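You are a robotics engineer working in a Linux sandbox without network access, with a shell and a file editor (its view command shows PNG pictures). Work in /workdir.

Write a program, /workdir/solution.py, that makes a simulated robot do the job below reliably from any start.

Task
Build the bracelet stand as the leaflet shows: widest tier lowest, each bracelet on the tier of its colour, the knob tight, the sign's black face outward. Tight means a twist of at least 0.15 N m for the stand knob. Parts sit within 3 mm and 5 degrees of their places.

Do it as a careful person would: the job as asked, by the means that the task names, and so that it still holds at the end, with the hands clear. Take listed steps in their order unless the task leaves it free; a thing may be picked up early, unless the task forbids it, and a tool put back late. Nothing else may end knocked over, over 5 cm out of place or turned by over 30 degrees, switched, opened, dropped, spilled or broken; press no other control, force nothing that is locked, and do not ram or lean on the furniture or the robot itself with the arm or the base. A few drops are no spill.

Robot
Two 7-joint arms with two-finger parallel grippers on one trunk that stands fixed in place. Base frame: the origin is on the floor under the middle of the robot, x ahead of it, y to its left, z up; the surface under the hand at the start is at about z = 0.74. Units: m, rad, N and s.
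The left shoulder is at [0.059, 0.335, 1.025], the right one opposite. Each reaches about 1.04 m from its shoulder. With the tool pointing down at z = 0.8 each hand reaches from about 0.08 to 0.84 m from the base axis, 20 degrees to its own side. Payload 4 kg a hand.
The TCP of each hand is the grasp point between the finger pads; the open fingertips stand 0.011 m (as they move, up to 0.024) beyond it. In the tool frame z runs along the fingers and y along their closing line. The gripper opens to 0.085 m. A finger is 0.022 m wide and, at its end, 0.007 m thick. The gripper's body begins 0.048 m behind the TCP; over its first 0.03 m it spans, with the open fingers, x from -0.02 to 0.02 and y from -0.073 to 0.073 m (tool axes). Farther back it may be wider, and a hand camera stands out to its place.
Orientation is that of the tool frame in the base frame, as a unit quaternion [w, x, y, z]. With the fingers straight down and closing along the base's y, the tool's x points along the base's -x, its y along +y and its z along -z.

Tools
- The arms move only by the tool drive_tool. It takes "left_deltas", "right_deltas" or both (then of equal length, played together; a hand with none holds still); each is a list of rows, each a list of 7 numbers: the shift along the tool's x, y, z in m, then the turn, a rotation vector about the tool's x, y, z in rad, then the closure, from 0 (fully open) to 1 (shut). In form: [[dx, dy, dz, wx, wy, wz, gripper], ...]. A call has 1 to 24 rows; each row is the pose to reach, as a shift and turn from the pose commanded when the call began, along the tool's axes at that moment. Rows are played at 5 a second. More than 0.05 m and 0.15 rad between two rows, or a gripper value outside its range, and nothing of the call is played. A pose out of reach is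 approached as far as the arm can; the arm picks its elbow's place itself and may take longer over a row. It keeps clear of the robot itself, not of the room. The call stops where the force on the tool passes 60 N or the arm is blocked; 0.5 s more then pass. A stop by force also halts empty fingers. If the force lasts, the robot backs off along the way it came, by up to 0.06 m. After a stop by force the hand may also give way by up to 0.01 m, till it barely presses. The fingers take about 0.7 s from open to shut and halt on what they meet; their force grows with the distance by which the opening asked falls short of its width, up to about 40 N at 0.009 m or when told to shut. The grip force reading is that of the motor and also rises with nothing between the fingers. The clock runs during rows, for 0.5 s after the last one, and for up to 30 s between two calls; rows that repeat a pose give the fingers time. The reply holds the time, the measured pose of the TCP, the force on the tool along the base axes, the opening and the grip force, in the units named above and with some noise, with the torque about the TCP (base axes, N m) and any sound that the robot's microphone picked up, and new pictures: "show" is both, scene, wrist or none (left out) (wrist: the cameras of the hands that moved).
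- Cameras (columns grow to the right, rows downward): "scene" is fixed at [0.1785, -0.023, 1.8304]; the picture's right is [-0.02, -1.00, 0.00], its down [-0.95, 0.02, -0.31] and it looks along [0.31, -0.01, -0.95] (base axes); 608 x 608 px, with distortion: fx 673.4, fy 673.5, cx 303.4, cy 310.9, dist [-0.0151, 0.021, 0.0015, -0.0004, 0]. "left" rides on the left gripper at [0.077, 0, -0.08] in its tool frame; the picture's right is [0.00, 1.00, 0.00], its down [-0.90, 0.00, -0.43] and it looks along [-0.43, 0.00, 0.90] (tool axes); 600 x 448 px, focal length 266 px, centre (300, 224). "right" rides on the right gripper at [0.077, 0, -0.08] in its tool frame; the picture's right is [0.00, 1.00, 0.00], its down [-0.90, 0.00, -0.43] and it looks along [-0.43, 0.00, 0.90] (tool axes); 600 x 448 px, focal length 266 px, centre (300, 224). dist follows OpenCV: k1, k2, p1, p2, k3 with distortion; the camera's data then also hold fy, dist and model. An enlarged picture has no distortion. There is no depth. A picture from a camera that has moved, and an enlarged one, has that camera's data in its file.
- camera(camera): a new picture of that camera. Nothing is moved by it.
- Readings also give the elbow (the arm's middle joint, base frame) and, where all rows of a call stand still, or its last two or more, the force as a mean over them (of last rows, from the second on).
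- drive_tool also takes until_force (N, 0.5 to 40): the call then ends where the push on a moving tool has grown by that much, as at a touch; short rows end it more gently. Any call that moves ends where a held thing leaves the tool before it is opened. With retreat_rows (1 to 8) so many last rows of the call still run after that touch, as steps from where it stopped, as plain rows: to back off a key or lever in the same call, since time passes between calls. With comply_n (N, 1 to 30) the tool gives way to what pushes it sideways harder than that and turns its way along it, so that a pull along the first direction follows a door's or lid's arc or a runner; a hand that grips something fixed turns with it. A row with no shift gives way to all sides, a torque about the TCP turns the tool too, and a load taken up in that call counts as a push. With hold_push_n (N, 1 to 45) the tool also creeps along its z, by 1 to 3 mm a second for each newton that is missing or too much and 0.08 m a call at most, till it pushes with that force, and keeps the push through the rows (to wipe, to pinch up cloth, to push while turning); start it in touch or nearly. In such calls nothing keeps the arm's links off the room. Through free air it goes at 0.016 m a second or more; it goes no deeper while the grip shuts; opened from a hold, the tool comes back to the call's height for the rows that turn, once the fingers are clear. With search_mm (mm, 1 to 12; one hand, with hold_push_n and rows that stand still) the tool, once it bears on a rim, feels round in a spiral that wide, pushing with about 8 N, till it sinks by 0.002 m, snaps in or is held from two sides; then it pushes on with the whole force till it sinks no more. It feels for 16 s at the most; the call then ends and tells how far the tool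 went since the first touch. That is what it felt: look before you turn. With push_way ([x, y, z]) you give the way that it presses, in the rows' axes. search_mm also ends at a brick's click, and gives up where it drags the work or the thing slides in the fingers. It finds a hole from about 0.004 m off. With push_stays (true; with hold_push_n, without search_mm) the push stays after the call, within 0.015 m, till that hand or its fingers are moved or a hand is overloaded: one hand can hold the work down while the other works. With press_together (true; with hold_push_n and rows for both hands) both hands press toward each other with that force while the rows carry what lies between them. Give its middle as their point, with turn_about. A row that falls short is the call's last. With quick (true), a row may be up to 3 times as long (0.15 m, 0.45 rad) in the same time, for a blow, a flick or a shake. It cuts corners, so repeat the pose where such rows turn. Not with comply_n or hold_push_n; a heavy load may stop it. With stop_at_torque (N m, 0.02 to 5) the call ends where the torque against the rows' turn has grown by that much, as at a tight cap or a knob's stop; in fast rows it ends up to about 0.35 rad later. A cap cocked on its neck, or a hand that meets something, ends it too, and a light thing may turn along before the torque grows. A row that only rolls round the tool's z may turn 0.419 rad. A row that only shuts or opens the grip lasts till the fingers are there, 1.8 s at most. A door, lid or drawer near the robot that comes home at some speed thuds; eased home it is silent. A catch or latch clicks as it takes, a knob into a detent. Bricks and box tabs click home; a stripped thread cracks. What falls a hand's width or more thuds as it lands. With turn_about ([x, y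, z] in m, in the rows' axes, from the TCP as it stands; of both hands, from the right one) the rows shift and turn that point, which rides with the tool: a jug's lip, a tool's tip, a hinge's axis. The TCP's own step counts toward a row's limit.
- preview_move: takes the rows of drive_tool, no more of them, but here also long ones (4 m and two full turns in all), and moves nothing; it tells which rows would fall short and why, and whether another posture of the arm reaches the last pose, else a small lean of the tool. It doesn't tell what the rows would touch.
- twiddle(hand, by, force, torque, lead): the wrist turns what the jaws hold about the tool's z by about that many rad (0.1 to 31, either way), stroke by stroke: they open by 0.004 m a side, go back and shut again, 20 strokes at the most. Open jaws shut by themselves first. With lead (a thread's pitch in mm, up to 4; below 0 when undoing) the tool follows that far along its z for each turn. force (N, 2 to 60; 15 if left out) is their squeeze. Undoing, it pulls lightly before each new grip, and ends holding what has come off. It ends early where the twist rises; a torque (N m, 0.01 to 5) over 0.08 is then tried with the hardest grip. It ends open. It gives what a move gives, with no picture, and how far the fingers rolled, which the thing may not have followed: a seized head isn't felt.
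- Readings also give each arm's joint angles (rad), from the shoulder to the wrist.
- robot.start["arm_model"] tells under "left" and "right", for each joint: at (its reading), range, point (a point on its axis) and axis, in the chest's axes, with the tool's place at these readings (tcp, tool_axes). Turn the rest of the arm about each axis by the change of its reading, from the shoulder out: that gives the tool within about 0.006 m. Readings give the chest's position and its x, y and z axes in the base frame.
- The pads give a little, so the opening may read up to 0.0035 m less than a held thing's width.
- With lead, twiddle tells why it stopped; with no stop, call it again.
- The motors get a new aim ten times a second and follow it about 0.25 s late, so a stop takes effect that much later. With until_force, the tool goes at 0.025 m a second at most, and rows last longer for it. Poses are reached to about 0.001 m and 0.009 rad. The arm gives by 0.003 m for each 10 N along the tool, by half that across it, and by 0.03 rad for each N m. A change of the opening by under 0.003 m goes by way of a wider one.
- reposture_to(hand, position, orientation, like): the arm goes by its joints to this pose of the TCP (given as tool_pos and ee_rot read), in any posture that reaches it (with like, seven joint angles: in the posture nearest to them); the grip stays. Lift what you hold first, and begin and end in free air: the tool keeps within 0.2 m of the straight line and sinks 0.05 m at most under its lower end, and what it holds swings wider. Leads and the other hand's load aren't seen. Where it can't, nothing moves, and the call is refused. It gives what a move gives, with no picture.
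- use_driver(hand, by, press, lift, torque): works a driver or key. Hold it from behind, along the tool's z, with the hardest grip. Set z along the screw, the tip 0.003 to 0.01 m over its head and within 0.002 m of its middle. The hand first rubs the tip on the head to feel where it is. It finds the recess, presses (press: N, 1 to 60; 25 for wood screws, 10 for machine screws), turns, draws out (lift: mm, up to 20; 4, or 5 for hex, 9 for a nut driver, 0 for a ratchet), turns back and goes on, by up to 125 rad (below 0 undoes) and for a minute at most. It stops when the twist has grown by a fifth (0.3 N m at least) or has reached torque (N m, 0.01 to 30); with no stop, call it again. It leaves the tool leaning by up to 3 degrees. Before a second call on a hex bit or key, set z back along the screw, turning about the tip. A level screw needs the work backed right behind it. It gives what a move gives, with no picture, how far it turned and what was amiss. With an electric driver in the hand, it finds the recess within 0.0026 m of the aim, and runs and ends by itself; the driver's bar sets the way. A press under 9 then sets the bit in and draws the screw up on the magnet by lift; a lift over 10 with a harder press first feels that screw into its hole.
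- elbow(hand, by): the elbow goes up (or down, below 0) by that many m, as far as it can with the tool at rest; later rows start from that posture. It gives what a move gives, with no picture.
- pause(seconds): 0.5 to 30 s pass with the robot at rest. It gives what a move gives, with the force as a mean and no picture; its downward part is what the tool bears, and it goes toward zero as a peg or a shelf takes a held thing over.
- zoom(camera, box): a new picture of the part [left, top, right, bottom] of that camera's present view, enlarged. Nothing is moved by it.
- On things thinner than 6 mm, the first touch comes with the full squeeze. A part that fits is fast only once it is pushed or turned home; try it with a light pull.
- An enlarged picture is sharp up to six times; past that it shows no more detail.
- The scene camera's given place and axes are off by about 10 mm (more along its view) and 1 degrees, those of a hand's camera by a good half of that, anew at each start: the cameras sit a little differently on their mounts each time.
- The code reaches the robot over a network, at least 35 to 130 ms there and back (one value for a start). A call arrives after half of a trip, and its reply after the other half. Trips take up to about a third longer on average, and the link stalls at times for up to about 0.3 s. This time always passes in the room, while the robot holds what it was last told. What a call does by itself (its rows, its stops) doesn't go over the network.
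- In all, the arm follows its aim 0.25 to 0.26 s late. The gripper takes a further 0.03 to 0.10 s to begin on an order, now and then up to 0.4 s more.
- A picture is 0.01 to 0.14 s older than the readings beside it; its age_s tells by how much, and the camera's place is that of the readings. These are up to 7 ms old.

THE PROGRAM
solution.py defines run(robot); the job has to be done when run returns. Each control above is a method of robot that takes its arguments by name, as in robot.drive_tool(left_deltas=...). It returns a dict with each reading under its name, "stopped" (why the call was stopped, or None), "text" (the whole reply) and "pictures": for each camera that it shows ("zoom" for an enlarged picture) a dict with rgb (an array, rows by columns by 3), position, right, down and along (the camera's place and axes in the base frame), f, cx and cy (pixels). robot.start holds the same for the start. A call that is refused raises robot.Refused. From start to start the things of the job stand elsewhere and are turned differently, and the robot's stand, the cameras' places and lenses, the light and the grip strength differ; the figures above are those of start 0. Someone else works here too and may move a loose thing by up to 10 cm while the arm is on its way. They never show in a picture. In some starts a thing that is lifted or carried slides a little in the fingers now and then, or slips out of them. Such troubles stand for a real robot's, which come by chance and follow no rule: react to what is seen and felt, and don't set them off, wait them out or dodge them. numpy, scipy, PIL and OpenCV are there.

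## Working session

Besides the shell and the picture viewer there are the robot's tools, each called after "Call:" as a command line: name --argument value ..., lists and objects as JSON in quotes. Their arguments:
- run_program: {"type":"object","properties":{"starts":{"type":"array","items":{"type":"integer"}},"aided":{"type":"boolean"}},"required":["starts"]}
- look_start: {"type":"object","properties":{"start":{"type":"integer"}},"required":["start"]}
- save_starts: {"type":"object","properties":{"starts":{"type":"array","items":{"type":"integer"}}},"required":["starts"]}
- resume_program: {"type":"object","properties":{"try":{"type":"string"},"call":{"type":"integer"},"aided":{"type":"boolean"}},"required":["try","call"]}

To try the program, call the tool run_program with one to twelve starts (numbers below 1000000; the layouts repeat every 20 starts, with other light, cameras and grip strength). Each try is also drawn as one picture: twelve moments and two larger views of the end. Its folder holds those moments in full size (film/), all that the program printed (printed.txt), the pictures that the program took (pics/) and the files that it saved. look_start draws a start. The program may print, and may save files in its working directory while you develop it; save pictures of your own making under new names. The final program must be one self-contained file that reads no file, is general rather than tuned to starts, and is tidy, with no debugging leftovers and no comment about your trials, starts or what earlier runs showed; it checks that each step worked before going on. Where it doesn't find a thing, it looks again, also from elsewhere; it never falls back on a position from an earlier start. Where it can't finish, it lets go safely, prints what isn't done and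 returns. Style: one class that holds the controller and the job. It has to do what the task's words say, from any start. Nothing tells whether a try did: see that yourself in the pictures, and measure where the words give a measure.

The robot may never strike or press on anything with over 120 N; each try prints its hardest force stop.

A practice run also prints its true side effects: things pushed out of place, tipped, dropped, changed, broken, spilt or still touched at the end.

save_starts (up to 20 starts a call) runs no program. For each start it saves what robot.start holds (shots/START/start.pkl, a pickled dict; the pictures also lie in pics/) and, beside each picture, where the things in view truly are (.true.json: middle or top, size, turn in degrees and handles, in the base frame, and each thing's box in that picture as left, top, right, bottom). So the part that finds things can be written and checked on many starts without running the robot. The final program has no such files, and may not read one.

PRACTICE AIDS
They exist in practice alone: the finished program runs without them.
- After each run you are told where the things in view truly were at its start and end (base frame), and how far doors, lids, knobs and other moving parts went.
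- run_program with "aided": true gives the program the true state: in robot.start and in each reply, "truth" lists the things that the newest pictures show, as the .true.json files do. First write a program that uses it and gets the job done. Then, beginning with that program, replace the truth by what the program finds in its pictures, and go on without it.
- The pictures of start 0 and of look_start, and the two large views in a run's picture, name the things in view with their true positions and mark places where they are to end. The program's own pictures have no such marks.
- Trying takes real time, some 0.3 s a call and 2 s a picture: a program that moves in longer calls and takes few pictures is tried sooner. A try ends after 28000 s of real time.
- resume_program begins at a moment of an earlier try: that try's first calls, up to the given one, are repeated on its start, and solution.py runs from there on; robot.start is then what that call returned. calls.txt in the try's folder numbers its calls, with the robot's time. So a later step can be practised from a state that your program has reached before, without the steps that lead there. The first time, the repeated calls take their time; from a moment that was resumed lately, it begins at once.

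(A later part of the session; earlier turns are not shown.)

```bash
cd /workdir && cat src/60_job.py
```

```text
# ---------------------------------------------------------------- the job

TABLE_MIDDLE = np.array([0.52, -0.03])
FOUND, FITTED = 0.4, 0.5      # the least score of a find, and share of a fit, that count
ATTEMPTS = 6
HOVER = 0.045
KNOB_TORQUE, KNOB_PITCH = 0.25, 1.25      # N m, mm
KNOB_START_TURN = 1.5
PEG_PLAY = 2 * DEG                        # how far a tier turns either way on its peg
# Yaw and tilt in degrees, distance, and the slopes at which a tier is off the camera's axis.
CALIBRATION_VIEWS = ((0, -25, 0.3, 0.6, 0.1), (0, 0, 0.2, -0.6, -0.25), (60, 20, 0.3, -0.6, -0.25),
                     (120, -25, 0.3, -0.6, 0.1), (120, 20, 0.22, 0.6, -0.4), (180, -25, 0.2, 0, -0.1),
                     (180, 20, 0.25, -0.6, -0.4))


def freedom(x, y, z, lean=0.0, yaw=0.0):
    """How far a part may be from where it is thought to be, from mm and degrees."""
    return np.array([x * MM, y * MM, z * MM, lean * DEG, lean * DEG, yaw * DEG])


class StandBuilder:
    """The controller of both arms, what is known of the table, and the steps of the job.

    A step that finds something amiss raises RuntimeError, and the part is begun anew.
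    """

    def __init__(self, robot):
        self.robot, self.readings = robot, dict(robot.start)
        self.commanded = {hand: self.tool(hand) for hand in HANDS}
        self.opening = dict.fromkeys(HANDS, FULL_OPENING)
        self.mount = {camera: inverse(self.carrier(camera)) @ picture_frame(picture)
                      for camera, picture in robot.start["pictures"].items()}
        self.table_z, self.doubt, self.clutter, self.held = 0.74, 0.04, np.zeros((0, 3)), None
        self.base, self.holder, self.leaflet = make_base(), make_holder(), make_leaflet()
        self.disc, self.knob, self.sign = make_disc(), make_knob(), make_sign()
        self.tiers, self.bracelets = ([make(level) for level in range(5)] for make in (make_tier, make_bracelet))
        self.steps = [part for pair in zip(self.tiers, self.bracelets) for part in pair]
        self.steps += [self.disc, self.knob, self.sign]
        self.things = [self.leaflet, self.base, self.holder, self.sign, *self.tiers, self.disc, *self.bracelets, self.knob]

    # ------------------------------------------------------------ moving

    def call(self, control, **arguments):
        try:
            reply = getattr(self.robot, control)(**arguments)
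        except self.robot.Refused as refusal:
            raise RuntimeError(f"{control} was refused ({refusal})") from refusal
        self.readings.update(reply)
        return reply

    def tool(self, hand):
        w, x, y, z = self.readings[f"{hand}_ee_rot"]
        return pose(self.readings[f"{hand}_tool_pos"], Rotation.from_quat([x, y, z, w]).as_matrix())

    def width(self, hand):
        return self.readings[f"{hand}_grip_width"]

    def above(self, hand, goal):
        return self.tool(hand)[2, 3] - goal[2, 3]

    def play(self, hand, poses, **options):
        """Drives through these poses; gives why the hand stopped short, or None."""
        rows = in_rows([self.commanded[hand], *poses])
        closure = float(1 - self.opening[hand] / FULL_OPENING)
        for first in range(0, len(rows), ROWS_A_CALL):
            batch = rows[first:first + ROWS_A_CALL]
            deltas = [[*difference(self.commanded[hand], row).tolist(), closure] for row in batch]
            stopped = self.call("drive_tool", **{f"{hand}_deltas": deltas}, **options)["stopped"]
            self.commanded[hand] = self.tool(hand) if stopped or "hold_push_n" in options else batch[-1]
            if self.held and self.width(hand) < self.held.width - 3.5 * MM - 0.05 * self.held.width:
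                self.held.part.pose, self.held = None, None
                raise RuntimeError("it slipped out of the fingers")
            if stopped:
                return stopped
        return None

    def move(self, hand, *poses):
        """Drives through free air."""
        stopped, off = self.play(hand, poses), apart(self.tool(hand), poses[-1])
        if off > 4.5 * MM:
            self.commanded[hand] = self.tool(hand)
        if stopped or off > 0.02:
            raise RuntimeError(f"the {hand} hand fell short ({stopped})")

    def rise(self, hand, height):
        self.move(hand, shifted(self.commanded[hand], UP * height))

    def lower(self, hand, depth, force, row=4 * MM):
        """Goes down by depth or till it touches; tells whether it touched."""
        depths = np.linspace(0, depth, int(abs(depth) / row) + 2)[1:]
        return bool(self.play(hand, [shifted(self.commanded[hand], -UP * d) for d in depths], until_force=force))

    def spin(self, hand, centre, angle, row, **options):
        """Turns the tool about the upright through centre."""
        angles = np.linspace(0, angle, int(abs(angle) / row) + 2)[1:]
        start = shifted(self.commanded[hand], -centre)
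        return self.play(hand, [upright(centre, a) @ start for a in angles], **options)

    def settle(self, hand, goal, tolerance):
        """Takes out what the arm's friction leaves between the tool and its goal."""
        for _ in range(8):
            error, off = difference(self.tool(hand), goal), (goal - self.tool(hand))[:3, 3]
            if np.hypot(*off[:2]) < tolerance and abs(off[2]) < 2 * MM and np.linalg.norm(error[3:]) < 0.012:
                break
            self.move(hand, *[nudged(self.commanded[hand], error)] * 2)

    def grip(self, hand, opening):
        self.opening[hand] = np.clip(opening, 0, FULL_OPENING)
        self.play(hand, [self.commanded[hand]])

    def heights(self, *without):
        clouds = [place(thing.pose, thing.cloud) for thing in self.things if thing.pose is not None and thing not in without]
        heights = height_map(np.vstack([TRUNK_CLOUD, self.clutter, *clouds]))
        return widened(heights, self.doubt) if self.doubt else heights

    def travel(self, hand, goal):
        """Goes to a pose over whatever stands in the way."""
        body, carried = hand_cloud(self.opening[hand]), []
        if self.held:
            body, carried = np.vstack([body, place(self.held.local, self.held.part.cloud)]), [self.held.part]
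        heights = widened(np.maximum(self.heights(*carried), self.table_z + 0.02), 0.027)
        self.move(hand, *route(hand, self.commanded[hand], goal, body, heights))

    def park(self, hand):
        """Goes up, and from there to the posture in which the scene camera sees past the arm."""
        goal, here = rest_pose(hand), self.commanded[hand]
        if apart(here, goal) > 0:
            self.play(hand, [shifted(here, UP * max(goal[2, 3] - here[2, 3], 0))])
            x, y, z, w = Rotation.from_matrix(goal[:3, :3]).as_quat().tolist()
            self.call("reposture_to", hand=hand, position=goal[:3, 3].tolist(), orientation=[w, x, y, z], like=REST_JOINTS)
            self.commanded[hand], self.opening[hand] = goal, FULL_OPENING

    # ------------------------------------------------------------ seeing

    def carrier(self, camera):
        return self.tool(camera) if camera in HANDS else np.eye(4)

    def look(self, camera):
        self.call("pause", seconds=0.5)
        return make_view(self.call("camera", camera=camera)["pictures"][camera], self.carrier(camera) @ self.mount[camera])

    def closer(self, hand, view, part):
        """An enlarged picture of a part, from where the hand has just taken this view."""
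        spot, size = place(part.pose, part.cloud.mean(0)), np.array(view.rgb.shape[1::-1])
        radius = (1.25 * np.abs(part.cloud[:, :2]).max() + 0.008) * pixels_per_metre(view, spot)
        half = size / size[1] * np.clip(radius, size[1] / 12, size[1] / 2)
        middle = np.clip(project(view, spot), half, size - half)
        window = np.round([*(middle - half), *(middle + half)]).astype(int).tolist()
        return self.past(make_view(self.call("zoom", camera=hand, box=window)["pictures"]["zoom"], view.camera), hand, part)

    def past(self, view, hand, target, *also):
        """The view, told of the fingers and the things that may hide the target."""
        near = [thing for thing in self.things if thing not in (target, *also) and thing.pose is not None
                and apart(thing.pose, target.pose) < 0.3 and thing.pose[2, 3] + thing.cloud[:, 2].max() > target.pose[2, 3] + 0.012]
        return changed(view, covers=[(finger_solids(self.width(hand)), self.tool(hand))]
                       + [(thing.solids, thing.pose) for thing in near])

    def survey(self):
        """Finds the loose things in the scene camera's picture; one that doesn't show keeps its place."""
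        top = top_view(self.look("scene"), np.r_[TABLE_MIDDLE, self.table_z + 0.012], 0.66, self.table_z)
        hide(top, [(part.solids, part.pose) for part in self.steps if part.mounted])
        for thing in self.things:
            if thing is not self.sign and not thing.mounted:
                self.find_on_table(top, thing)
            if thing.pose is not None:
                hide(top, [(thing.solids, thing.pose)])
        self.clutter = top.points[cv2.erode(top.maps["clutter"] * top.seen, np.ones((3, 3))) > 0.5] + UP * 0.006
        return top.view

    def find_on_table(self, top, thing):
        score = 0
        if thing.pose is not None:
            score, found = find(top, thing, thing.pose, 0.01)
        if score < FOUND:
            middle, reach, nearness = TABLE_MIDDLE, 0.6, 0.5
            if thing is self.leaflet:
                middle, reach = (0.72, 0), 0.3
            elif thing is self.knob and self.base.pose is not None:
                middle, nearness = self.base.pose[:2, 3], 5
            score, found = find(top, thing, pose((*middle, self.table_z)), reach, nearness)
        if score >= FOUND and thing.pose is None and thing is self.holder:
            self.sign.pose = found @ SIGN_IN_HOLDER
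        if score >= FOUND and (thing.pose is None or apart(found, thing.pose) > 5 * MM):
            thing.pose = found

    def look_around(self, thing):
        """Seeks a thing that the scene camera doesn't show with the hands' cameras, all over the table."""
        for hand in HANDS:
            for x, y in ((0.38, 0.3), (0.62, 0.3), (0.62, 0.04), (0.38, 0.04)):
                if thing.pose is None:
                    self.travel(hand, aimed(np.array([x, y * SIDE[hand], self.table_z]), SIDE[hand] * np.pi / 2, -15 * DEG, 0.42))
                    covers = [(other.solids, other.pose) for other in self.things if other.pose is not None]
                    view = changed(self.look(hand), covers=covers + [(finger_solids(self.width(hand)), self.tool(hand))])
                    self.find_on_table(top_view(view, np.r_[TABLE_MIDDLE, self.table_z + 0.012], 0.66, self.table_z), thing)
            self.park(hand)
        if thing.pose is None:
            raise RuntimeError(f"the {thing.name} is nowhere to be seen")

    def search(self, view, part, reach):
        """Where a hand's view shows a part, within reach of its supposed pose; None if nowhere."""
        top = top_view(view, part.pose[:3, 3] + UP * 0.01, reach + 0.13, self.table_z)
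        score, found = find(top, part, part.pose, reach, 2)
        return found if score >= FOUND else None

    def calibrate(self, hand):
        """Corrects the pose of a hand's camera from views of the tiers; gives those that it measured."""
        self.survey()
        tiers = [tier for tier in self.tiers if tier.pose is not None]
        if not tiers:
            raise RuntimeError("no tier shows")
        sets = np.array([[[aimed(tier.pose[:3, 3], first + SIDE[hand] * yaw * DEG, tilt * DEG, *aim)
                           for yaw, tilt, *aim in CALIBRATION_VIEWS] for first in np.arange(0, 360, 20) * DEG] for tier in tiers])
        crowd = crowding(self.heights(), hand_cloud(FULL_OPENING))
        best = cheapest(posture(hand, sets).effort.sum(-1), lambda *index: sum(crowd(hand, tool) for tool in sets[index]))
        sightings, felt = [], UP * FELT * MM
        for tool in sets[best]:
            self.travel(hand, tool)
            wide = self.look(hand)
            for index, tier in enumerate(tiers):
                if not in_picture(wide, project(wide, tier.pose[:3, 3]), 0) or apart(wide.camera, tier.pose) > 0.42:
                    continue
                view = self.past(wide, hand, tier)
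                rough = self.search(view, tier, 0.11)
                if rough is not None:
                    found, share = fit(view, tier, rough, freedom(20, 20, 10), 5 * MM)
                    if share > 0.7:
                        sightings.append((view, index, project(view, found[:3, 3] + felt)))
                        tier.pose = pose((*found[:2, 3], self.table_z))
        self.park(hand)
        if len(sightings) < 6:
            raise RuntimeError("it saw too few tiers")
        spots = np.array([(*tier.pose[:2, 3], self.table_z) + felt for tier in tiers])
        step, spots, errors = adjust_camera(sightings, spots, (0.05, 2 * MM if hand == HANDS[0] else 0.3 * MM), (4 * MM, 0.6 * DEG))
        if errors.max() > 3:
            raise RuntimeError("its views of the tiers disagree")
        self.mount[hand] = nudged(self.mount[hand], step)
        self.table_z = spots[0, 2] - felt[2]
        return [(tiers[index], spots[index]) for index in {index for _, index, _ in sightings}]

    def calibrate_scene(self, measured):
        """Corrects the scene camera's pose by tiers whose felts' middles are known."""
        self.forget()
        view = self.survey()
        sightings = [(view, index, project(view, tier.pose[:3, 3] + UP * FELT * MM))
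                     for index, (tier, _) in enumerate(measured) if tier.pose is not None]
        step = adjust_camera(sightings, np.array([spot for _, spot in measured]), (MM, 0.1 * MM), (0.015, DEG))[0]
        self.mount["scene"], self.doubt = nudged(self.mount["scene"], step), 0
        self.forget()

    def forget(self):
        for thing in self.things:
            thing.pose = None

    def measure(self, hand, part, grasp):
        """Looks at a part from near its grasp, and takes its pose from that."""
        tilt, distance = {"tier": (17, 0.21), "sign": (20, 0.2)}.get(part.kind, (-17, 0.185))
        yaws = yaw_of(part.pose) + DEG * (np.arange(-50, 51, 10) if part is self.sign else np.arange(0, 360, 10))
        tools = np.array([aimed(place(part.pose, part.cloud.mean(0)), yaw, tilt * DEG, distance) for yaw in yaws])
        arm, crowd = posture(hand, tools), crowding(self.heights(), hand_cloud(self.opening[hand]))
        best = cheapest(arm.effort + 0.15 * np.abs(arm.roll - posture(hand, grasp).roll), lambda i: crowd(hand, tools[i]))
        self.travel(hand, tools[best])
        wide = self.look(hand)
        if part is self.sign and apart(part.pose, self.holder.pose) < 0.02:
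            rough = self.search(self.past(wide, hand, self.holder, part), self.holder, 0.02)
            rough = None if rough is None else rough @ SIGN_IN_HOLDER
        else:
            rough = self.search(self.past(wide, hand, part), part, 0.12)
        if rough is None:
            raise RuntimeError("it isn't where it was seen")
        part.pose = rough
        view = self.closer(hand, wide, part)
        found, share = fit(view, part, rough, freedom(10, 10, 0.3, 0, 6 * (part is self.sign)), 4 * MM)
        angle = {"tier": label_turn, "bracelet": knot_turn}.get(part.kind, lambda *_: 0)(view, part, found)
        if share < FITTED or angle is None:
            raise RuntimeError("it can't be measured")
        part.pose = found @ upright((0, 0, 0), angle)

    def measure_stand(self, hand, view, part):
        """Takes the stand's pose from its base, and from the topmost part that this one goes on."""
        below = [other for other in (*self.tiers, self.disc) if other.mounted and part is not self.sign]
        frame, share = fit(self.past(view, hand, self.base), self.base, self.base.pose, freedom(6, 6, 0.5, 0, 4), 6 * MM)
        if below:
            start = (frame if share > FITTED else self.base.pose) @ below[-1].seat
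            found, share = fit(self.past(view, hand, below[-1]), below[-1], start, freedom(6, 6, 0.3), 4 * MM)
            frame = found @ inverse(below[-1].seat)
        if share < FITTED:
            raise RuntimeError("the stand isn't where it was")
        change = frame @ inverse(self.base.pose)
        for thing in self.things:
            if thing.mounted or thing is self.base:
                thing.pose = change @ thing.pose

    def measure_held(self, hand, view):
        """Takes the pose of the held part in the hand from the picture."""
        part, tool = self.held.part, self.tool(hand)
        part.pose = tool @ self.held.local
        view = changed(view, covers=[(finger_solids(self.width(hand)), tool)])
        if part is self.sign:
            found, share = fit(view, part, part.pose, freedom(0.5, 5, 0.3), 5 * MM)
        else:
            found, share = fit(view, part, part.pose, np.array([6 * MM, MM, 4 * MM, 0.3 * DEG, 4 * DEG, 0]), 5 * MM, tool)
        if share < (0.3 if part is self.sign else FITTED):
            raise RuntimeError("it doesn't sit in the fingers as it should")
        part.pose, self.held.local = found, inverse(tool) @ found

    # ------------------------------------------------------------ taking a part

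    def plan(self, part, hands):
        """The best hand, grasp (in the part's frame) and seat (in the base's) for taking a part to its place."""
        grasps, grasp_costs = grasps_of(part)
        angles = np.arange(0, 360, 15)
        seats = np.array(turned(part.seat, angles))
        seat_costs = np.where(angles % (360 / part.repeats) == 0, 0, 8 if part.kind == "bracelet" else np.inf)
        takes, puts = part.pose @ grasps, self.base.pose @ seats[None] @ grasps[:, None]
        body = hand_cloud(self.room_for(part))
        stand = [self.base] + [other for other in self.steps if other.mounted and part is not self.sign]
        under = [self.holder] * (part is self.sign) + stand * int(part.pose[2, 3] > self.table_z + 0.008)
        crowd_take, crowd_put = (crowding(self.heights(part, *others), body) for others in (under, stand))
        costs = []
        for hand in hands:
            take, put, over = (posture(hand, tools) for tools in (takes[:, None], puts, vantage(part, puts)))
            rolls = np.abs(take.roll - put.roll) + np.abs(take.roll - posture(hand, self.commanded[hand]).roll)
            threading = np.maximum(KNOB_START_TURN - put.roll - 2.5, 0) * (part is self.knob)
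            costs.append(take.effort + put.effort + over.effort + 0.1 * rolls + 3 * threading + grasp_costs[:, None] + seat_costs)
        side, grasp, seat = cheapest(np.array(costs), lambda i, j, k: crowd_take(hands[i], takes[j]) + crowd_put(hands[i], puts[j, k]))
        return hands[side], grasps[grasp], seats[seat]

    def room_for(self, part):
        return min(part.width + (10 if part is self.sign else 20) * MM, FULL_OPENING)

    def pick(self, hand, part, grasp):
        """Grips a measured part, after a look at whether it is still there."""
        goal = part.pose @ grasp
        self.opening[hand] = self.room_for(part)
        self.travel(hand, shifted(goal, UP * HOVER))
        found, share = fit(self.past(self.look(hand), hand, part), part, part.pose, freedom(5, 5, 0.3), 3 * MM)
        if share < 0.3 or apart(found, part.pose) > 3.5 * MM:
            raise RuntimeError("it has been moved")
        near = shifted(goal, UP * 0.022)
        self.move(hand, near)
        self.settle(hand, near, np.clip((self.opening[hand] - part.width) / 8, 0.6 * MM, 1.5 * MM))
        if self.lower(hand, self.above(hand, goal), 8):
            raise RuntimeError("the fingers met something on their way down")
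        self.grip(hand, part.width - 16 * MM)
        if abs(self.width(hand) - part.width + 1.5 * MM) > (7 if part.kind == "bracelet" else 3) * MM:
            self.let_go(hand, part)
            raise RuntimeError("the fingers didn't close on it")
        local = inverse(self.tool(hand)) @ part.pose
        local[1, 3] = 0
        self.held = Record(part=part, local=local, origin=part.pose, width=self.width(hand))

    def let_go(self, hand, part):
        if self.held:
            part.pose, self.held = self.tool(hand) @ self.held.local, None
        self.grip(hand, self.room_for(part))
        self.rise(hand, HOVER + part.entry / 2)

    def put_back(self, hand):
        self.travel(hand, shifted(self.held.origin @ inverse(self.held.local), UP * 0.025))
        self.lower(hand, 0.04, 5)
        self.let_go(hand, self.held.part)

    # ------------------------------------------------------------ setting a part in its place

    def placing(self, seat):
        """The tool pose that has the held part on this seat."""
        return self.base.pose @ seat @ inverse(self.held.local)

    def set_down(self, hand, part, goal):
        """From over its goal, lowers the held part till it touches; tells whether it got there."""
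        near = shifted(goal, UP * (6 * MM if part.kind == "bracelet" else part.entry + 3.5 * MM))
        force, row, tolerance = (3, 1.2 * MM, 0.4 * MM) if part is self.sign else (5, 2.5 * MM, 0.8 * MM)
        if not self.lower(hand, self.commanded[hand][2, 3] - near[2, 3], force):
            self.settle(hand, near, tolerance)
            self.lower(hand, self.above(hand, goal) + 6 * MM, force, row)
        return self.above(hand, goal) < (5 if part.kind == "bracelet" else 3) * MM

    def work_in(self, hand, part, goal):
        """Presses on a part that has stopped on its peg or stud, and turns it to and fro till it sinks."""
        for angle in (7, -14, 7):
            centre = (self.tool(hand) @ self.held.local)[:3, 3]
            self.spin(hand, centre, angle * DEG, DEG, hold_push_n=12, stop_at_torque=0.15)
            if self.above(hand, goal) < part.entry - 4 * MM:
                break
        else:
            self.feel_for_hole(hand)
        self.lower(hand, part.entry + 5 * MM, 5, 2.5 * MM)
        return self.above(hand, goal) < 3 * MM

    def feel_for_hole(self, hand):
        down = (-self.tool(hand)[2, :3]).tolist()
        self.play(hand, [self.commanded[hand]] * 3, hold_push_n=10, search_mm=4, push_way=down)

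    def square_up(self, hand):
        """Stands the sign on the base in front of the slot and grips it anew, so that it is level at a known height."""
        spot = pose(np.array([SLOT_X - 10, 0, BASE_TOP]) * MM)
        self.move(hand, shifted(self.placing(spot), UP * 0.018))
        self.lower(hand, 0.03, 3, 2 * MM)
        held, self.held = self.held, None
        self.grip(hand, 9 * MM)
        self.grip(hand, 0)
        standing = self.tool(hand) @ held.local
        held.local = inverse(self.tool(hand)) @ upright((*standing[:2, 3], (self.base.pose @ spot)[2, 3]), yaw_of(standing))
        self.held = held

    def insert(self, hand, part, seat):
        """Brings the held part to its seat, measuring both just before; a knob only onto its thread."""
        self.rise(hand, 0.03)
        for attempt in range(5):
            if part is not self.sign or attempt == 0:
                self.travel(hand, vantage(part, self.placing(seat)))
            if part is self.sign:
                if attempt == 0:
                    part.pose = self.tool(hand) @ self.held.local
                    self.measure_stand(hand, self.look(hand), part)
                self.square_up(hand)
            view = self.look(hand)
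            self.measure_held(hand, view)
            self.measure_stand(hand, view, part)
            goal = self.placing(seat)
            if part is self.sign:
                self.rise(hand, 5 * MM)
            self.move(hand, shifted(goal, UP * (part.entry + (5 * MM if part is self.sign else 0.018))))
            if self.set_down(hand, part, goal):
                return
            if part is self.knob and self.start_thread(hand, goal):
                return
            if part.kind in ("tier", "disc") and self.work_in(hand, part, goal):
                return
            self.rise(hand, part.entry + 0.015)
        raise RuntimeError("it won't go into its place")

    def start_thread(self, hand, goal):
        """Gets the knob over the tip of the stud and gives it a first turn; tells whether it sank in."""
        self.feel_for_hole(hand)
        if self.above(hand, goal) > self.knob.entry - 1.8 * MM:
            return False
        self.spin(hand, (self.tool(hand) @ self.held.local)[:3, 3], -KNOB_START_TURN, 0.115, hold_push_n=6)
        self.lower(hand, 4 * MM, 3, 2 * MM)
        return True

    def tighten(self, hand):
        """Screws the knob down, then takes out the twist that this has left between the tiers."""
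        self.held, self.knob.pose = None, self.base.pose @ self.knob.seat
        self.grip(hand, self.knob.width + 12 * MM)
        axis = self.knob.pose[:3, 3]
        self.settle(hand, pose((*axis[:2], self.tool(hand)[2, 3]), attitude(tool_yaw(self.tool(hand)))), 0.8 * MM)
        for _ in range(7):
            stopped = self.call("twiddle", hand=hand, by=31, lead=KNOB_PITCH, torque=KNOB_TORQUE)["stopped"]
            self.commanded[hand] = self.tool(hand)
            if stopped:
                break
        if "twist" not in (stopped or ""):
            self.let_go(hand, self.knob)
            self.knob.pose = None
            raise RuntimeError(f"it didn't come tight ({stopped})")
        self.grip(hand, self.knob.width - 6 * MM)
        for plays in (9, -7, 5, -3, 1):
            self.spin(hand, self.tool(hand)[:3, 3], plays * PEG_PLAY, 2 * DEG, stop_at_torque=0.1)

    def inspect(self, hand, part, seat, grasp):
        """Measures a part that has been let go; tells whether it sits in its place."""
        if part is not self.knob:
            self.travel(hand, vantage(part, self.base.pose @ seat @ grasp))
        view = self.look(hand)
        if part is self.sign:
            found, share = fit(self.past(view, hand, part), part, part.pose, freedom(1, 5, 0.5), 8 * MM)
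        elif part is self.knob:
            found, share = fit(self.closer(hand, view, part), part, part.pose, freedom(0.3, 0.3, 5), 5 * MM)
        elif part.kind == "bracelet":
            close = self.closer(hand, view, part)
            found, share = fit(close, part, part.pose, freedom(5, 5, 1, 1), 5 * MM)
            found = found @ upright((0, 0, 0), knot_turn(close, part, found) or 0)
        else:
            found, share = fit(self.past(view, hand, part), part, part.pose, freedom(5, 5, 5, 3), 5 * MM)
        if share < (0.3 if part is self.sign else FITTED):
            raise RuntimeError("it doesn't show in its place")
        part.pose = found
        off = difference(self.base.pose @ seat, found)
        return np.hypot(*off[:2]) < 2.3 * MM and abs(off[2]) < 3 * MM and (part.kind != "bracelet" or abs(off[5]) < 3.5 * DEG)

    def mount_part(self, part):
        self.survey()
        for thing in (self.leaflet, self.base, self.holder if part is self.sign else part):
            if thing.pose is None:
                self.look_around(thing)
        hand, grasp, _ = self.plan(part, HANDS)
        try:
            self.measure(hand, part, part.pose @ grasp)
            _, grasp, seat = self.plan(part, [hand])
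            self.pick(hand, part, grasp)
            self.insert(hand, part, seat)
            if part is self.knob:
                self.tighten(hand)
            self.let_go(hand, part)
            for _ in range(3):
                part.mounted = self.inspect(hand, part, seat, grasp)
                if part.mounted or part.kind != "bracelet":
                    break
                self.pick(hand, part, grasp)
                self.move(hand, shifted(self.tool(hand), UP * 8 * MM), shifted(self.placing(seat), UP * 8 * MM))
                self.set_down(hand, part, self.placing(seat))
                self.let_go(hand, part)
            if not part.mounted:
                raise RuntimeError("it sits off its place")
        finally:
            if self.held:
                self.put_back(hand)
            self.park(hand)

    def retried(self, name, step, *arguments):
        for _ in range(ATTEMPTS):
            try:
                for hand in HANDS:
                    self.park(hand)
                return step(*arguments)
            except RuntimeError as trouble:
                print(f"{name}: {trouble}")
        raise RuntimeError(f"gave up on the {name}")

    def prepare(self):
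        self.calibrate_scene([tier for hand in HANDS for tier in self.retried(f"{hand} camera", self.calibrate, hand)])

    def build(self):
        try:
            self.prepare()
            for part in self.steps:
                self.retried(part.name, self.mount_part, part)
            print("The stand is built.")
        except RuntimeError as trouble:
            print(f"Stopped: {trouble}. Not done:", ", ".join(part.name for part in self.steps if not part.mounted))


def run(robot):
    StandBuilder(robot).build()
```

```bash
cd /workdir && cat src/10_geometry.py src/20_shapes.py src/30_parts.py
```

```text
"""Builds the bracelet stand: five tiers with their bracelets, top disc, knob and sign.

Parts are found in the scene camera's picture, measured with the hand cameras by fitting
their edges, and moved along paths planned on a height map of the table. Lengths are in
metres and poses are 4 x 4 matrices in the base frame, unless a name or comment says mm.
"""
from types import SimpleNamespace as Record

import cv2
import numpy as np
from scipy.ndimage import gaussian_filter1d, grey_closing, uniform_filter1d
from scipy.optimize import least_squares
from scipy.spatial.transform import Rotation

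MM = 0.001
DEG = np.pi / 180
UP = np.array([0.0, 0.0, 1.0])
HANDS = ("left", "right")


# ---------------------------------------------------------------- poses

def turn(vector):
    return Rotation.from_rotvec(vector).as_matrix()


def turn_vector(rotation):
    return Rotation.from_matrix(rotation).as_rotvec()


def pose(position=(0, 0, 0), rotation=np.eye(3)):
    matrix = np.eye(4)
    matrix[:3, :3], matrix[:3, 3] = rotation, position
    return matrix


def upright(position, yaw):
    return pose(position, turn(UP * yaw))


def inverse(frame):
    return np.linalg.inv(frame)


def place(frame, points):
    return np.asarray(points) @ frame[:3, :3].T + frame[:3, 3]


def shifted(frame, shift):
    return pose(frame[:3, 3] + shift, frame[:3, :3])


def nudged(frame, step):
    """The frame after a shift and a turn along its own axes."""
    return frame @ pose(step[:3], turn(step[3:]))


def difference(first, second):
    """The shift and turn from the first frame to the second, along the first's axes."""
    between = inverse(first) @ second
    return np.r_[between[:3, 3], turn_vector(between[:3, :3])]


def apart(first, second):
    return np.linalg.norm(first[:3, 3] - second[:3, 3])


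def yaw_of(frame):
    return np.arctan2(frame[1, 0] - frame[0, 1], frame[0, 0] + frame[1, 1])


def lean_of(frame):
    return np.arccos(np.clip(frame[2, 2], -1, 1))


def wrapped(angle, period=2 * np.pi):
    return (angle + period / 2) % period - period / 2


def ramp(value, low, high):
    """Rises from 0 at low to 1 at high."""
    return np.clip((value - low) / (high - low), 0, 1)


POINTING_DOWN = np.diag([-1.0, 1.0, -1.0])


def attitude(yaw, tilt=0.0):
    """A tool pointing down, tilted about its closing line away from its camera, then yawed."""
    return turn(UP * yaw) @ turn([0, -tilt, 0]) @ POINTING_DOWN


def tool_yaw(tool):
    return yaw_of(tool[:3, :3] @ POINTING_DOWN)


# ---------------------------------------------------------------- shapes (given in mm)

def ring(inner, outer, bottom, top, material=None):
    return Record(low=np.array([-outer, -outer, bottom]) * MM, high=np.array([outer, outer, top]) * MM,
                  radii=(inner * MM if inner else -1.0, outer * MM), material=material)


def box(xs, ys, zs, material=None):
    low, high = np.sort(np.array([xs, ys, zs], float) * MM).T
    return Record(low=low, high=high, radii=None, material=material)


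def inside(solids, points, grown=0.0):
    result = np.zeros(points.shape[:-1], bool)
    radius = np.hypot(points[..., 0], points[..., 1])
    for solid in solids:
        within = ((points > solid.low - grown) & (points < solid.high + grown)).all(-1)
        if solid.radii:
            within &= (radius > solid.radii[0] - grown) & (radius < solid.radii[1] + grown)
        result |= within
    return result


def skin(solid, spacing):
    """Points that cover a solid's surface."""
    axes = [np.linspace(a, b, int(np.ceil((b - a) / spacing)) + 1) for a, b in zip(solid.low, solid.high)]
    points = np.stack(np.meshgrid(*axes), -1).reshape(-1, 3)
    return points[inside([solid], points, 0.2 * MM) & ~inside([solid], points, -spacing)]


def cloud(solids, spacing):
    return np.vstack([skin(solid, spacing) for solid in solids])


def coloured_dots(solids):
    """Surface points, each with the index of its material."""
    materials = list(dict.fromkeys(solid.material for solid in solids))
    skins = [skin(solid, 1.4 * MM) for solid in solids]
    labels = [np.full(len(points), materials.index(solid.material)) for solid, points in zip(solids, skins)]
    return Record(points=np.vstack(skins), labels=np.concatenate(labels), materials=materials)


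def edge(points, tangents, contrast, outline, weight):
    """Points along an edge, running anticlockwise round the face whose rim it is.

    contrast is the way the picture's channels change outward across it (none: any way).
    An outline edge counts only where it is part of the silhouette.
    """
    count = len(points)
    return Record(points=points * MM, tangents=tangents, contrast=np.tile(contrast, (count, 1)),
                  outline=np.full(count, outline), weight=np.full(count, float(weight)))


# Channels: logarithms of red, green and blue, and the texture that marks braided cord.
ANY = np.zeros(4)
BRIGHTER = np.array([0.4, 0.4, 0.4, 0.0])
SMOOTHER = np.array([0.0, 0.0, 0.0, -1.0])


def colour_step(inner, outer):
    step = np.log(outer) - np.log(inner)
    step -= step.mean()
    return np.r_[step / np.linalg.norm(step), 0] / min(np.linalg.norm(step) * 1.5, 1)


def circle(radius, height, contrast=ANY, outline=False, weight=1):
    angle = np.linspace(0, 2 * np.pi, int(np.clip(radius * 4, 32, 140)), endpoint=False)
    cos, sin = np.cos(angle), np.sin(angle)
    return edge(np.c_[radius * cos, radius * sin, height + 0 * cos], np.c_[-sin, cos, 0 * cos],
                contrast, outline, weight)


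def line(start, end, contrast=ANY, outline=False, weight=1):
    start, end = np.array(start, float), np.array(end, float)
    length = np.linalg.norm(end - start)
    along = np.linspace(0.12, 0.88, int(np.clip(length / 1.5, 10, 40)))
    return edge(start + np.outer(along, end - start), np.tile((end - start) / length, (len(along), 1)),
                contrast, outline, weight)


def polygon(corners, *kind, **named):
    return [line(corners[i - 1], corners[i], *kind, **named) for i in range(len(corners))]


def rectangle(xs, ys, z, *kind, **named):
    corners = [(xs[0], ys[0], z), (xs[1], ys[0], z), (xs[1], ys[1], z), (xs[0], ys[1], z)]
    return polygon(corners, *kind, **named)


def joined(edges):
    return Record(**{key: np.concatenate([getattr(e, key) for e in edges]) for key in vars(edges[0])})


# ---------------------------------------------------------------- the parts
# A part's frame has its origin under its axis, z up and x toward the back of the stand.

TIER_COLOURS = ("purple", "teal", "yellow", "pink", "white")      # widest first
BASE_TOP, TIER_PITCH, FELT, DISC_HEIGHT = 24.0, 33.0, 9.2, 18.0   # mm
STUD_TOP, SLOT_X, SLOT_DEPTH, PEG = 62.0, -83.0, 12.0, (-8, 8)    # mm
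LABEL_WIDTH = 22 * MM
# Colours as multiples of the table's.
SHADES = {"purple": (0.56, 0.42, 0.9), "teal": (0.3, 0.74, 0.82), "yellow": (1.2, 1.08, 0.4),
          "pink": (1.25, 0.68, 1.0), "white": (1.2, 1.24, 1.3), "wood": (1.2, 1.08, 0.84),
          "brass": (0.95, 0.76, 0.28), "table": (1.0, 1.0, 1.0)}


def make_part(name, kind, solids, edges, seat=(0, 0, 0), repeats=1, dots=None, **sizes):
    """seat: its place on the base. repeats: how many turns about its axis fit that place.
    dots: what it looks like, if not like its solids. sizes: its width between the fingers, the lowest
    height of their tips (floor), and how far over its seat it first meets the stand (entry).
    """
    return Record(name=name, kind=kind, solids=solids, edges=joined(edges), seat=pose(np.array(seat) * MM),
                  repeats=repeats, cloud=cloud(solids, 3 * MM),
                  dots=dots or coloured_dots(solids), pose=None, mounted=False,
                  **{key: value * MM for key, value in sizes.items()})


def make_base():
    xs, ys, slot = (-100, 62), (-62, 62), ((SLOT_X - 3, SLOT_X + 3), (-35.6, 35.6))
    solids = [box(xs, ys, (0, BASE_TOP), "walnut"), box(PEG, PEG, (BASE_TOP, 33.5), "walnut"),
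              box(*slot, (BASE_TOP - 1, BASE_TOP + 0.1), "slot")]
    edges = (rectangle(xs, ys, BASE_TOP - 0.2, BRIGHTER, outline=True) + rectangle(xs, ys, BASE_TOP - 0.2, weight=0.3)
             + rectangle(*slot, BASE_TOP, BRIGHTER) + rectangle(PEG, PEG, 33.4, weight=0.5))
    return make_part("base", "base", solids, edges)


def make_tier(level):
    colour, felt, hub = TIER_COLOURS[level], 51.8 - 2.95 * level, 24.3 - 1.6 * level
    to_wood = colour_step(SHADES[colour], SHADES["wood"])
    solids = [ring(0, felt + 1.5, 0, FELT - 0.2, "wood"), ring(0, felt, 4, FELT, colour),
              ring(0, hub, 4, TIER_PITCH, "wood")]
    edges = [circle(felt, FELT, to_wood), circle(hub, FELT, -to_wood), circle(hub - 0.5, 32.6, weight=0.5)]
    if colour == TIER_COLOURS[-1]:
        solids.append(ring(0, 4, 30, STUD_TOP))
        edges.append(circle(3, STUD_TOP, weight=0.5))
    else:
        solids.append(ring(0, 10, 30, 42.4, "wood"))
    return make_part(f"{colour} tier", "tier", solids, edges, (0, 0, BASE_TOP + level * TIER_PITCH), 4,
                     width=2 * hub, floor=FELT + 3, entry=9.5)


def make_bracelet(level):
    colour, middle = TIER_COLOURS[level], 36.2 - 1.6 * level
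    inner, outer, cord = middle - 4.6, middle + 4.5, f"{colour} cord"
    solids = [ring(inner, outer, 3, 16.5, cord), box((middle, outer + 8), (-6, 6), (4, 15), cord)]
    edges = [circle(radius, height, contrast, outline=True) for height in (4, 15.5)
             for radius, contrast in ((outer, SMOOTHER), (inner, -SMOOTHER))]
    over_hub = (STUD_TOP if colour == TIER_COLOURS[-1] else 42.4) - FELT
    return make_part(f"{colour} bracelet", "bracelet", solids, edges, (0, 0, BASE_TOP + level * TIER_PITCH + FELT),
                     dots=coloured_dots(solids[:1]), width=2 * outer, floor=3, entry=over_hub)


def make_disc():
    solids = [ring(0, 40, 0, 6, "walnut"), ring(0, 17, 0, DISC_HEIGHT, "walnut")]
    edges = [circle(40, 6, BRIGHTER, outline=True), circle(40, 0, BRIGHTER, outline=True, weight=0.5),
             circle(17, DISC_HEIGHT, weight=0.5), circle(4.5, DISC_HEIGHT, BRIGHTER, weight=2)]
    return make_part("top disc", "disc", solids, edges, (0, 0, BASE_TOP + 5 * TIER_PITCH), 24,
                     width=34, floor=8, entry=STUD_TOP - TIER_PITCH)


def make_knob():
    to_table = colour_step(SHADES["brass"], SHADES["table"])
    solids = [ring(0, 9.5, 0, 7, "brass"), ring(0, 13.75, 6, 17.8, "brass"), ring(0, 9, 17, 20, "brass")]
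    edges = [circle(radius, height, to_table, outline=True) for radius, height in ((13.75, 6), (13.75, 17.8), (9.5, 0))]
    return make_part("knob", "knob", solids, edges, (0, 0, BASE_TOP + 5 * TIER_PITCH + DISC_HEIGHT), 24,
                     width=27.5, floor=5, entry=STUD_TOP - TIER_PITCH - DISC_HEIGHT)


def sign_solids(foot):
    return [box((-2.3, 2.5), (-35, 35), (foot, foot + 52), "wood"),
            box((-2.6, -2.0), (-34.5, 34.5), (foot, foot + 51.5), "black")]


def make_sign():
    face = polygon([(-2.5, 34.6, 0), (-2.5, -34.6, 0), (-2.5, -34.6, 51.6), (-2.5, 34.6, 51.6)], BRIGHTER)
    edges = face + rectangle((-2.3, 2.3), (-34.8, 34.8), 51.7)
    return make_part("sign", "sign", sign_solids(0), edges, (SLOT_X, 0, BASE_TOP - SLOT_DEPTH), width=5, entry=SLOT_DEPTH)


SIGN_IN_HOLDER = pose((0, 0, 4 * MM))


def make_holder():
    solids = [box((-16, 16), (-48, 48), (0, 14), "wood")]
    return make_part("sign holder", "holder", solids, rectangle((-15.8, 15.8), (-47.8, 47.8), 13.7),
                     dots=coloured_dots(solids + sign_solids(4)))


def make_leaflet():
    """The sheet leans back from the middle of its lower edge."""
    solids = [box((z / 2 - 4, z / 2 + 8), (-216, 216), (z, z + 12)) for z in range(0, 265, 12)]
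    y, z = np.mgrid[-210:210:1.2, 0:265:0.9].reshape(2, -1)
    dots = Record(points=np.c_[z / 2, y, z] * MM, labels=np.zeros(len(y), int), materials=["paper"])
    return make_part("leaflet", "leaflet", solids, [line((0, 210, 0), (0, -210, 0))], dots=dots)


# ---------------------------------------------------------------- the hand (tool frame)

FULL_OPENING = 0.0855
CAMERA_PLACE, CAMERA_AXIS = np.array([0.077, 0, -0.08]), np.array([-0.431, 0, 0.902])


def fingertip(opening):
    """How far the fingertips stand beyond the TCP; their links swing forward as they shut."""
    return np.sqrt(0.0572 ** 2 - (opening / 2 - 0.005) ** 2) - 0.0322


def finger_solids(opening):
    half, tip = opening / 2 / MM, fingertip(opening) / MM
    solids = [box((-20, 20), (-63 - 0.3 * half, 63 + 0.3 * half), (-98, -47))]
    for side in (-1, 1):
        solids += [box((-11, 11), (side * half, side * (half + 7.5)), (tip - 38, tip)),
                   box((-11, 11), (side * half, side * (half + 13)), (tip - 38, tip - 7)),
                   box((-18, 18), (side * (half - 8), side * (half + 33)), (tip - 60, tip - 36)),
                   box((-14, 14), (side * half, side * min(half + 50, 76)), (tip - 72, tip - 52))]
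    return solids


# The palm, wrist, camera with its stalk, vision module and connector.
PALM_CLOUD = cloud([ring(0, 38, -260, -97), ring(0, 60, -360, -260), box((64, 99), (-14, 14), (-111, -78)),
                    box((35, 70), (-6, 6), (-122, -98)), box((0, 79), (-46, 46), (-166, -134)),
                    box((-56, -30), (-18, 18), (-118, -79))], 9 * MM)


def hand_cloud(opening):
    return np.vstack([PALM_CLOUD, cloud(finger_solids(opening), 8 * MM)])
```

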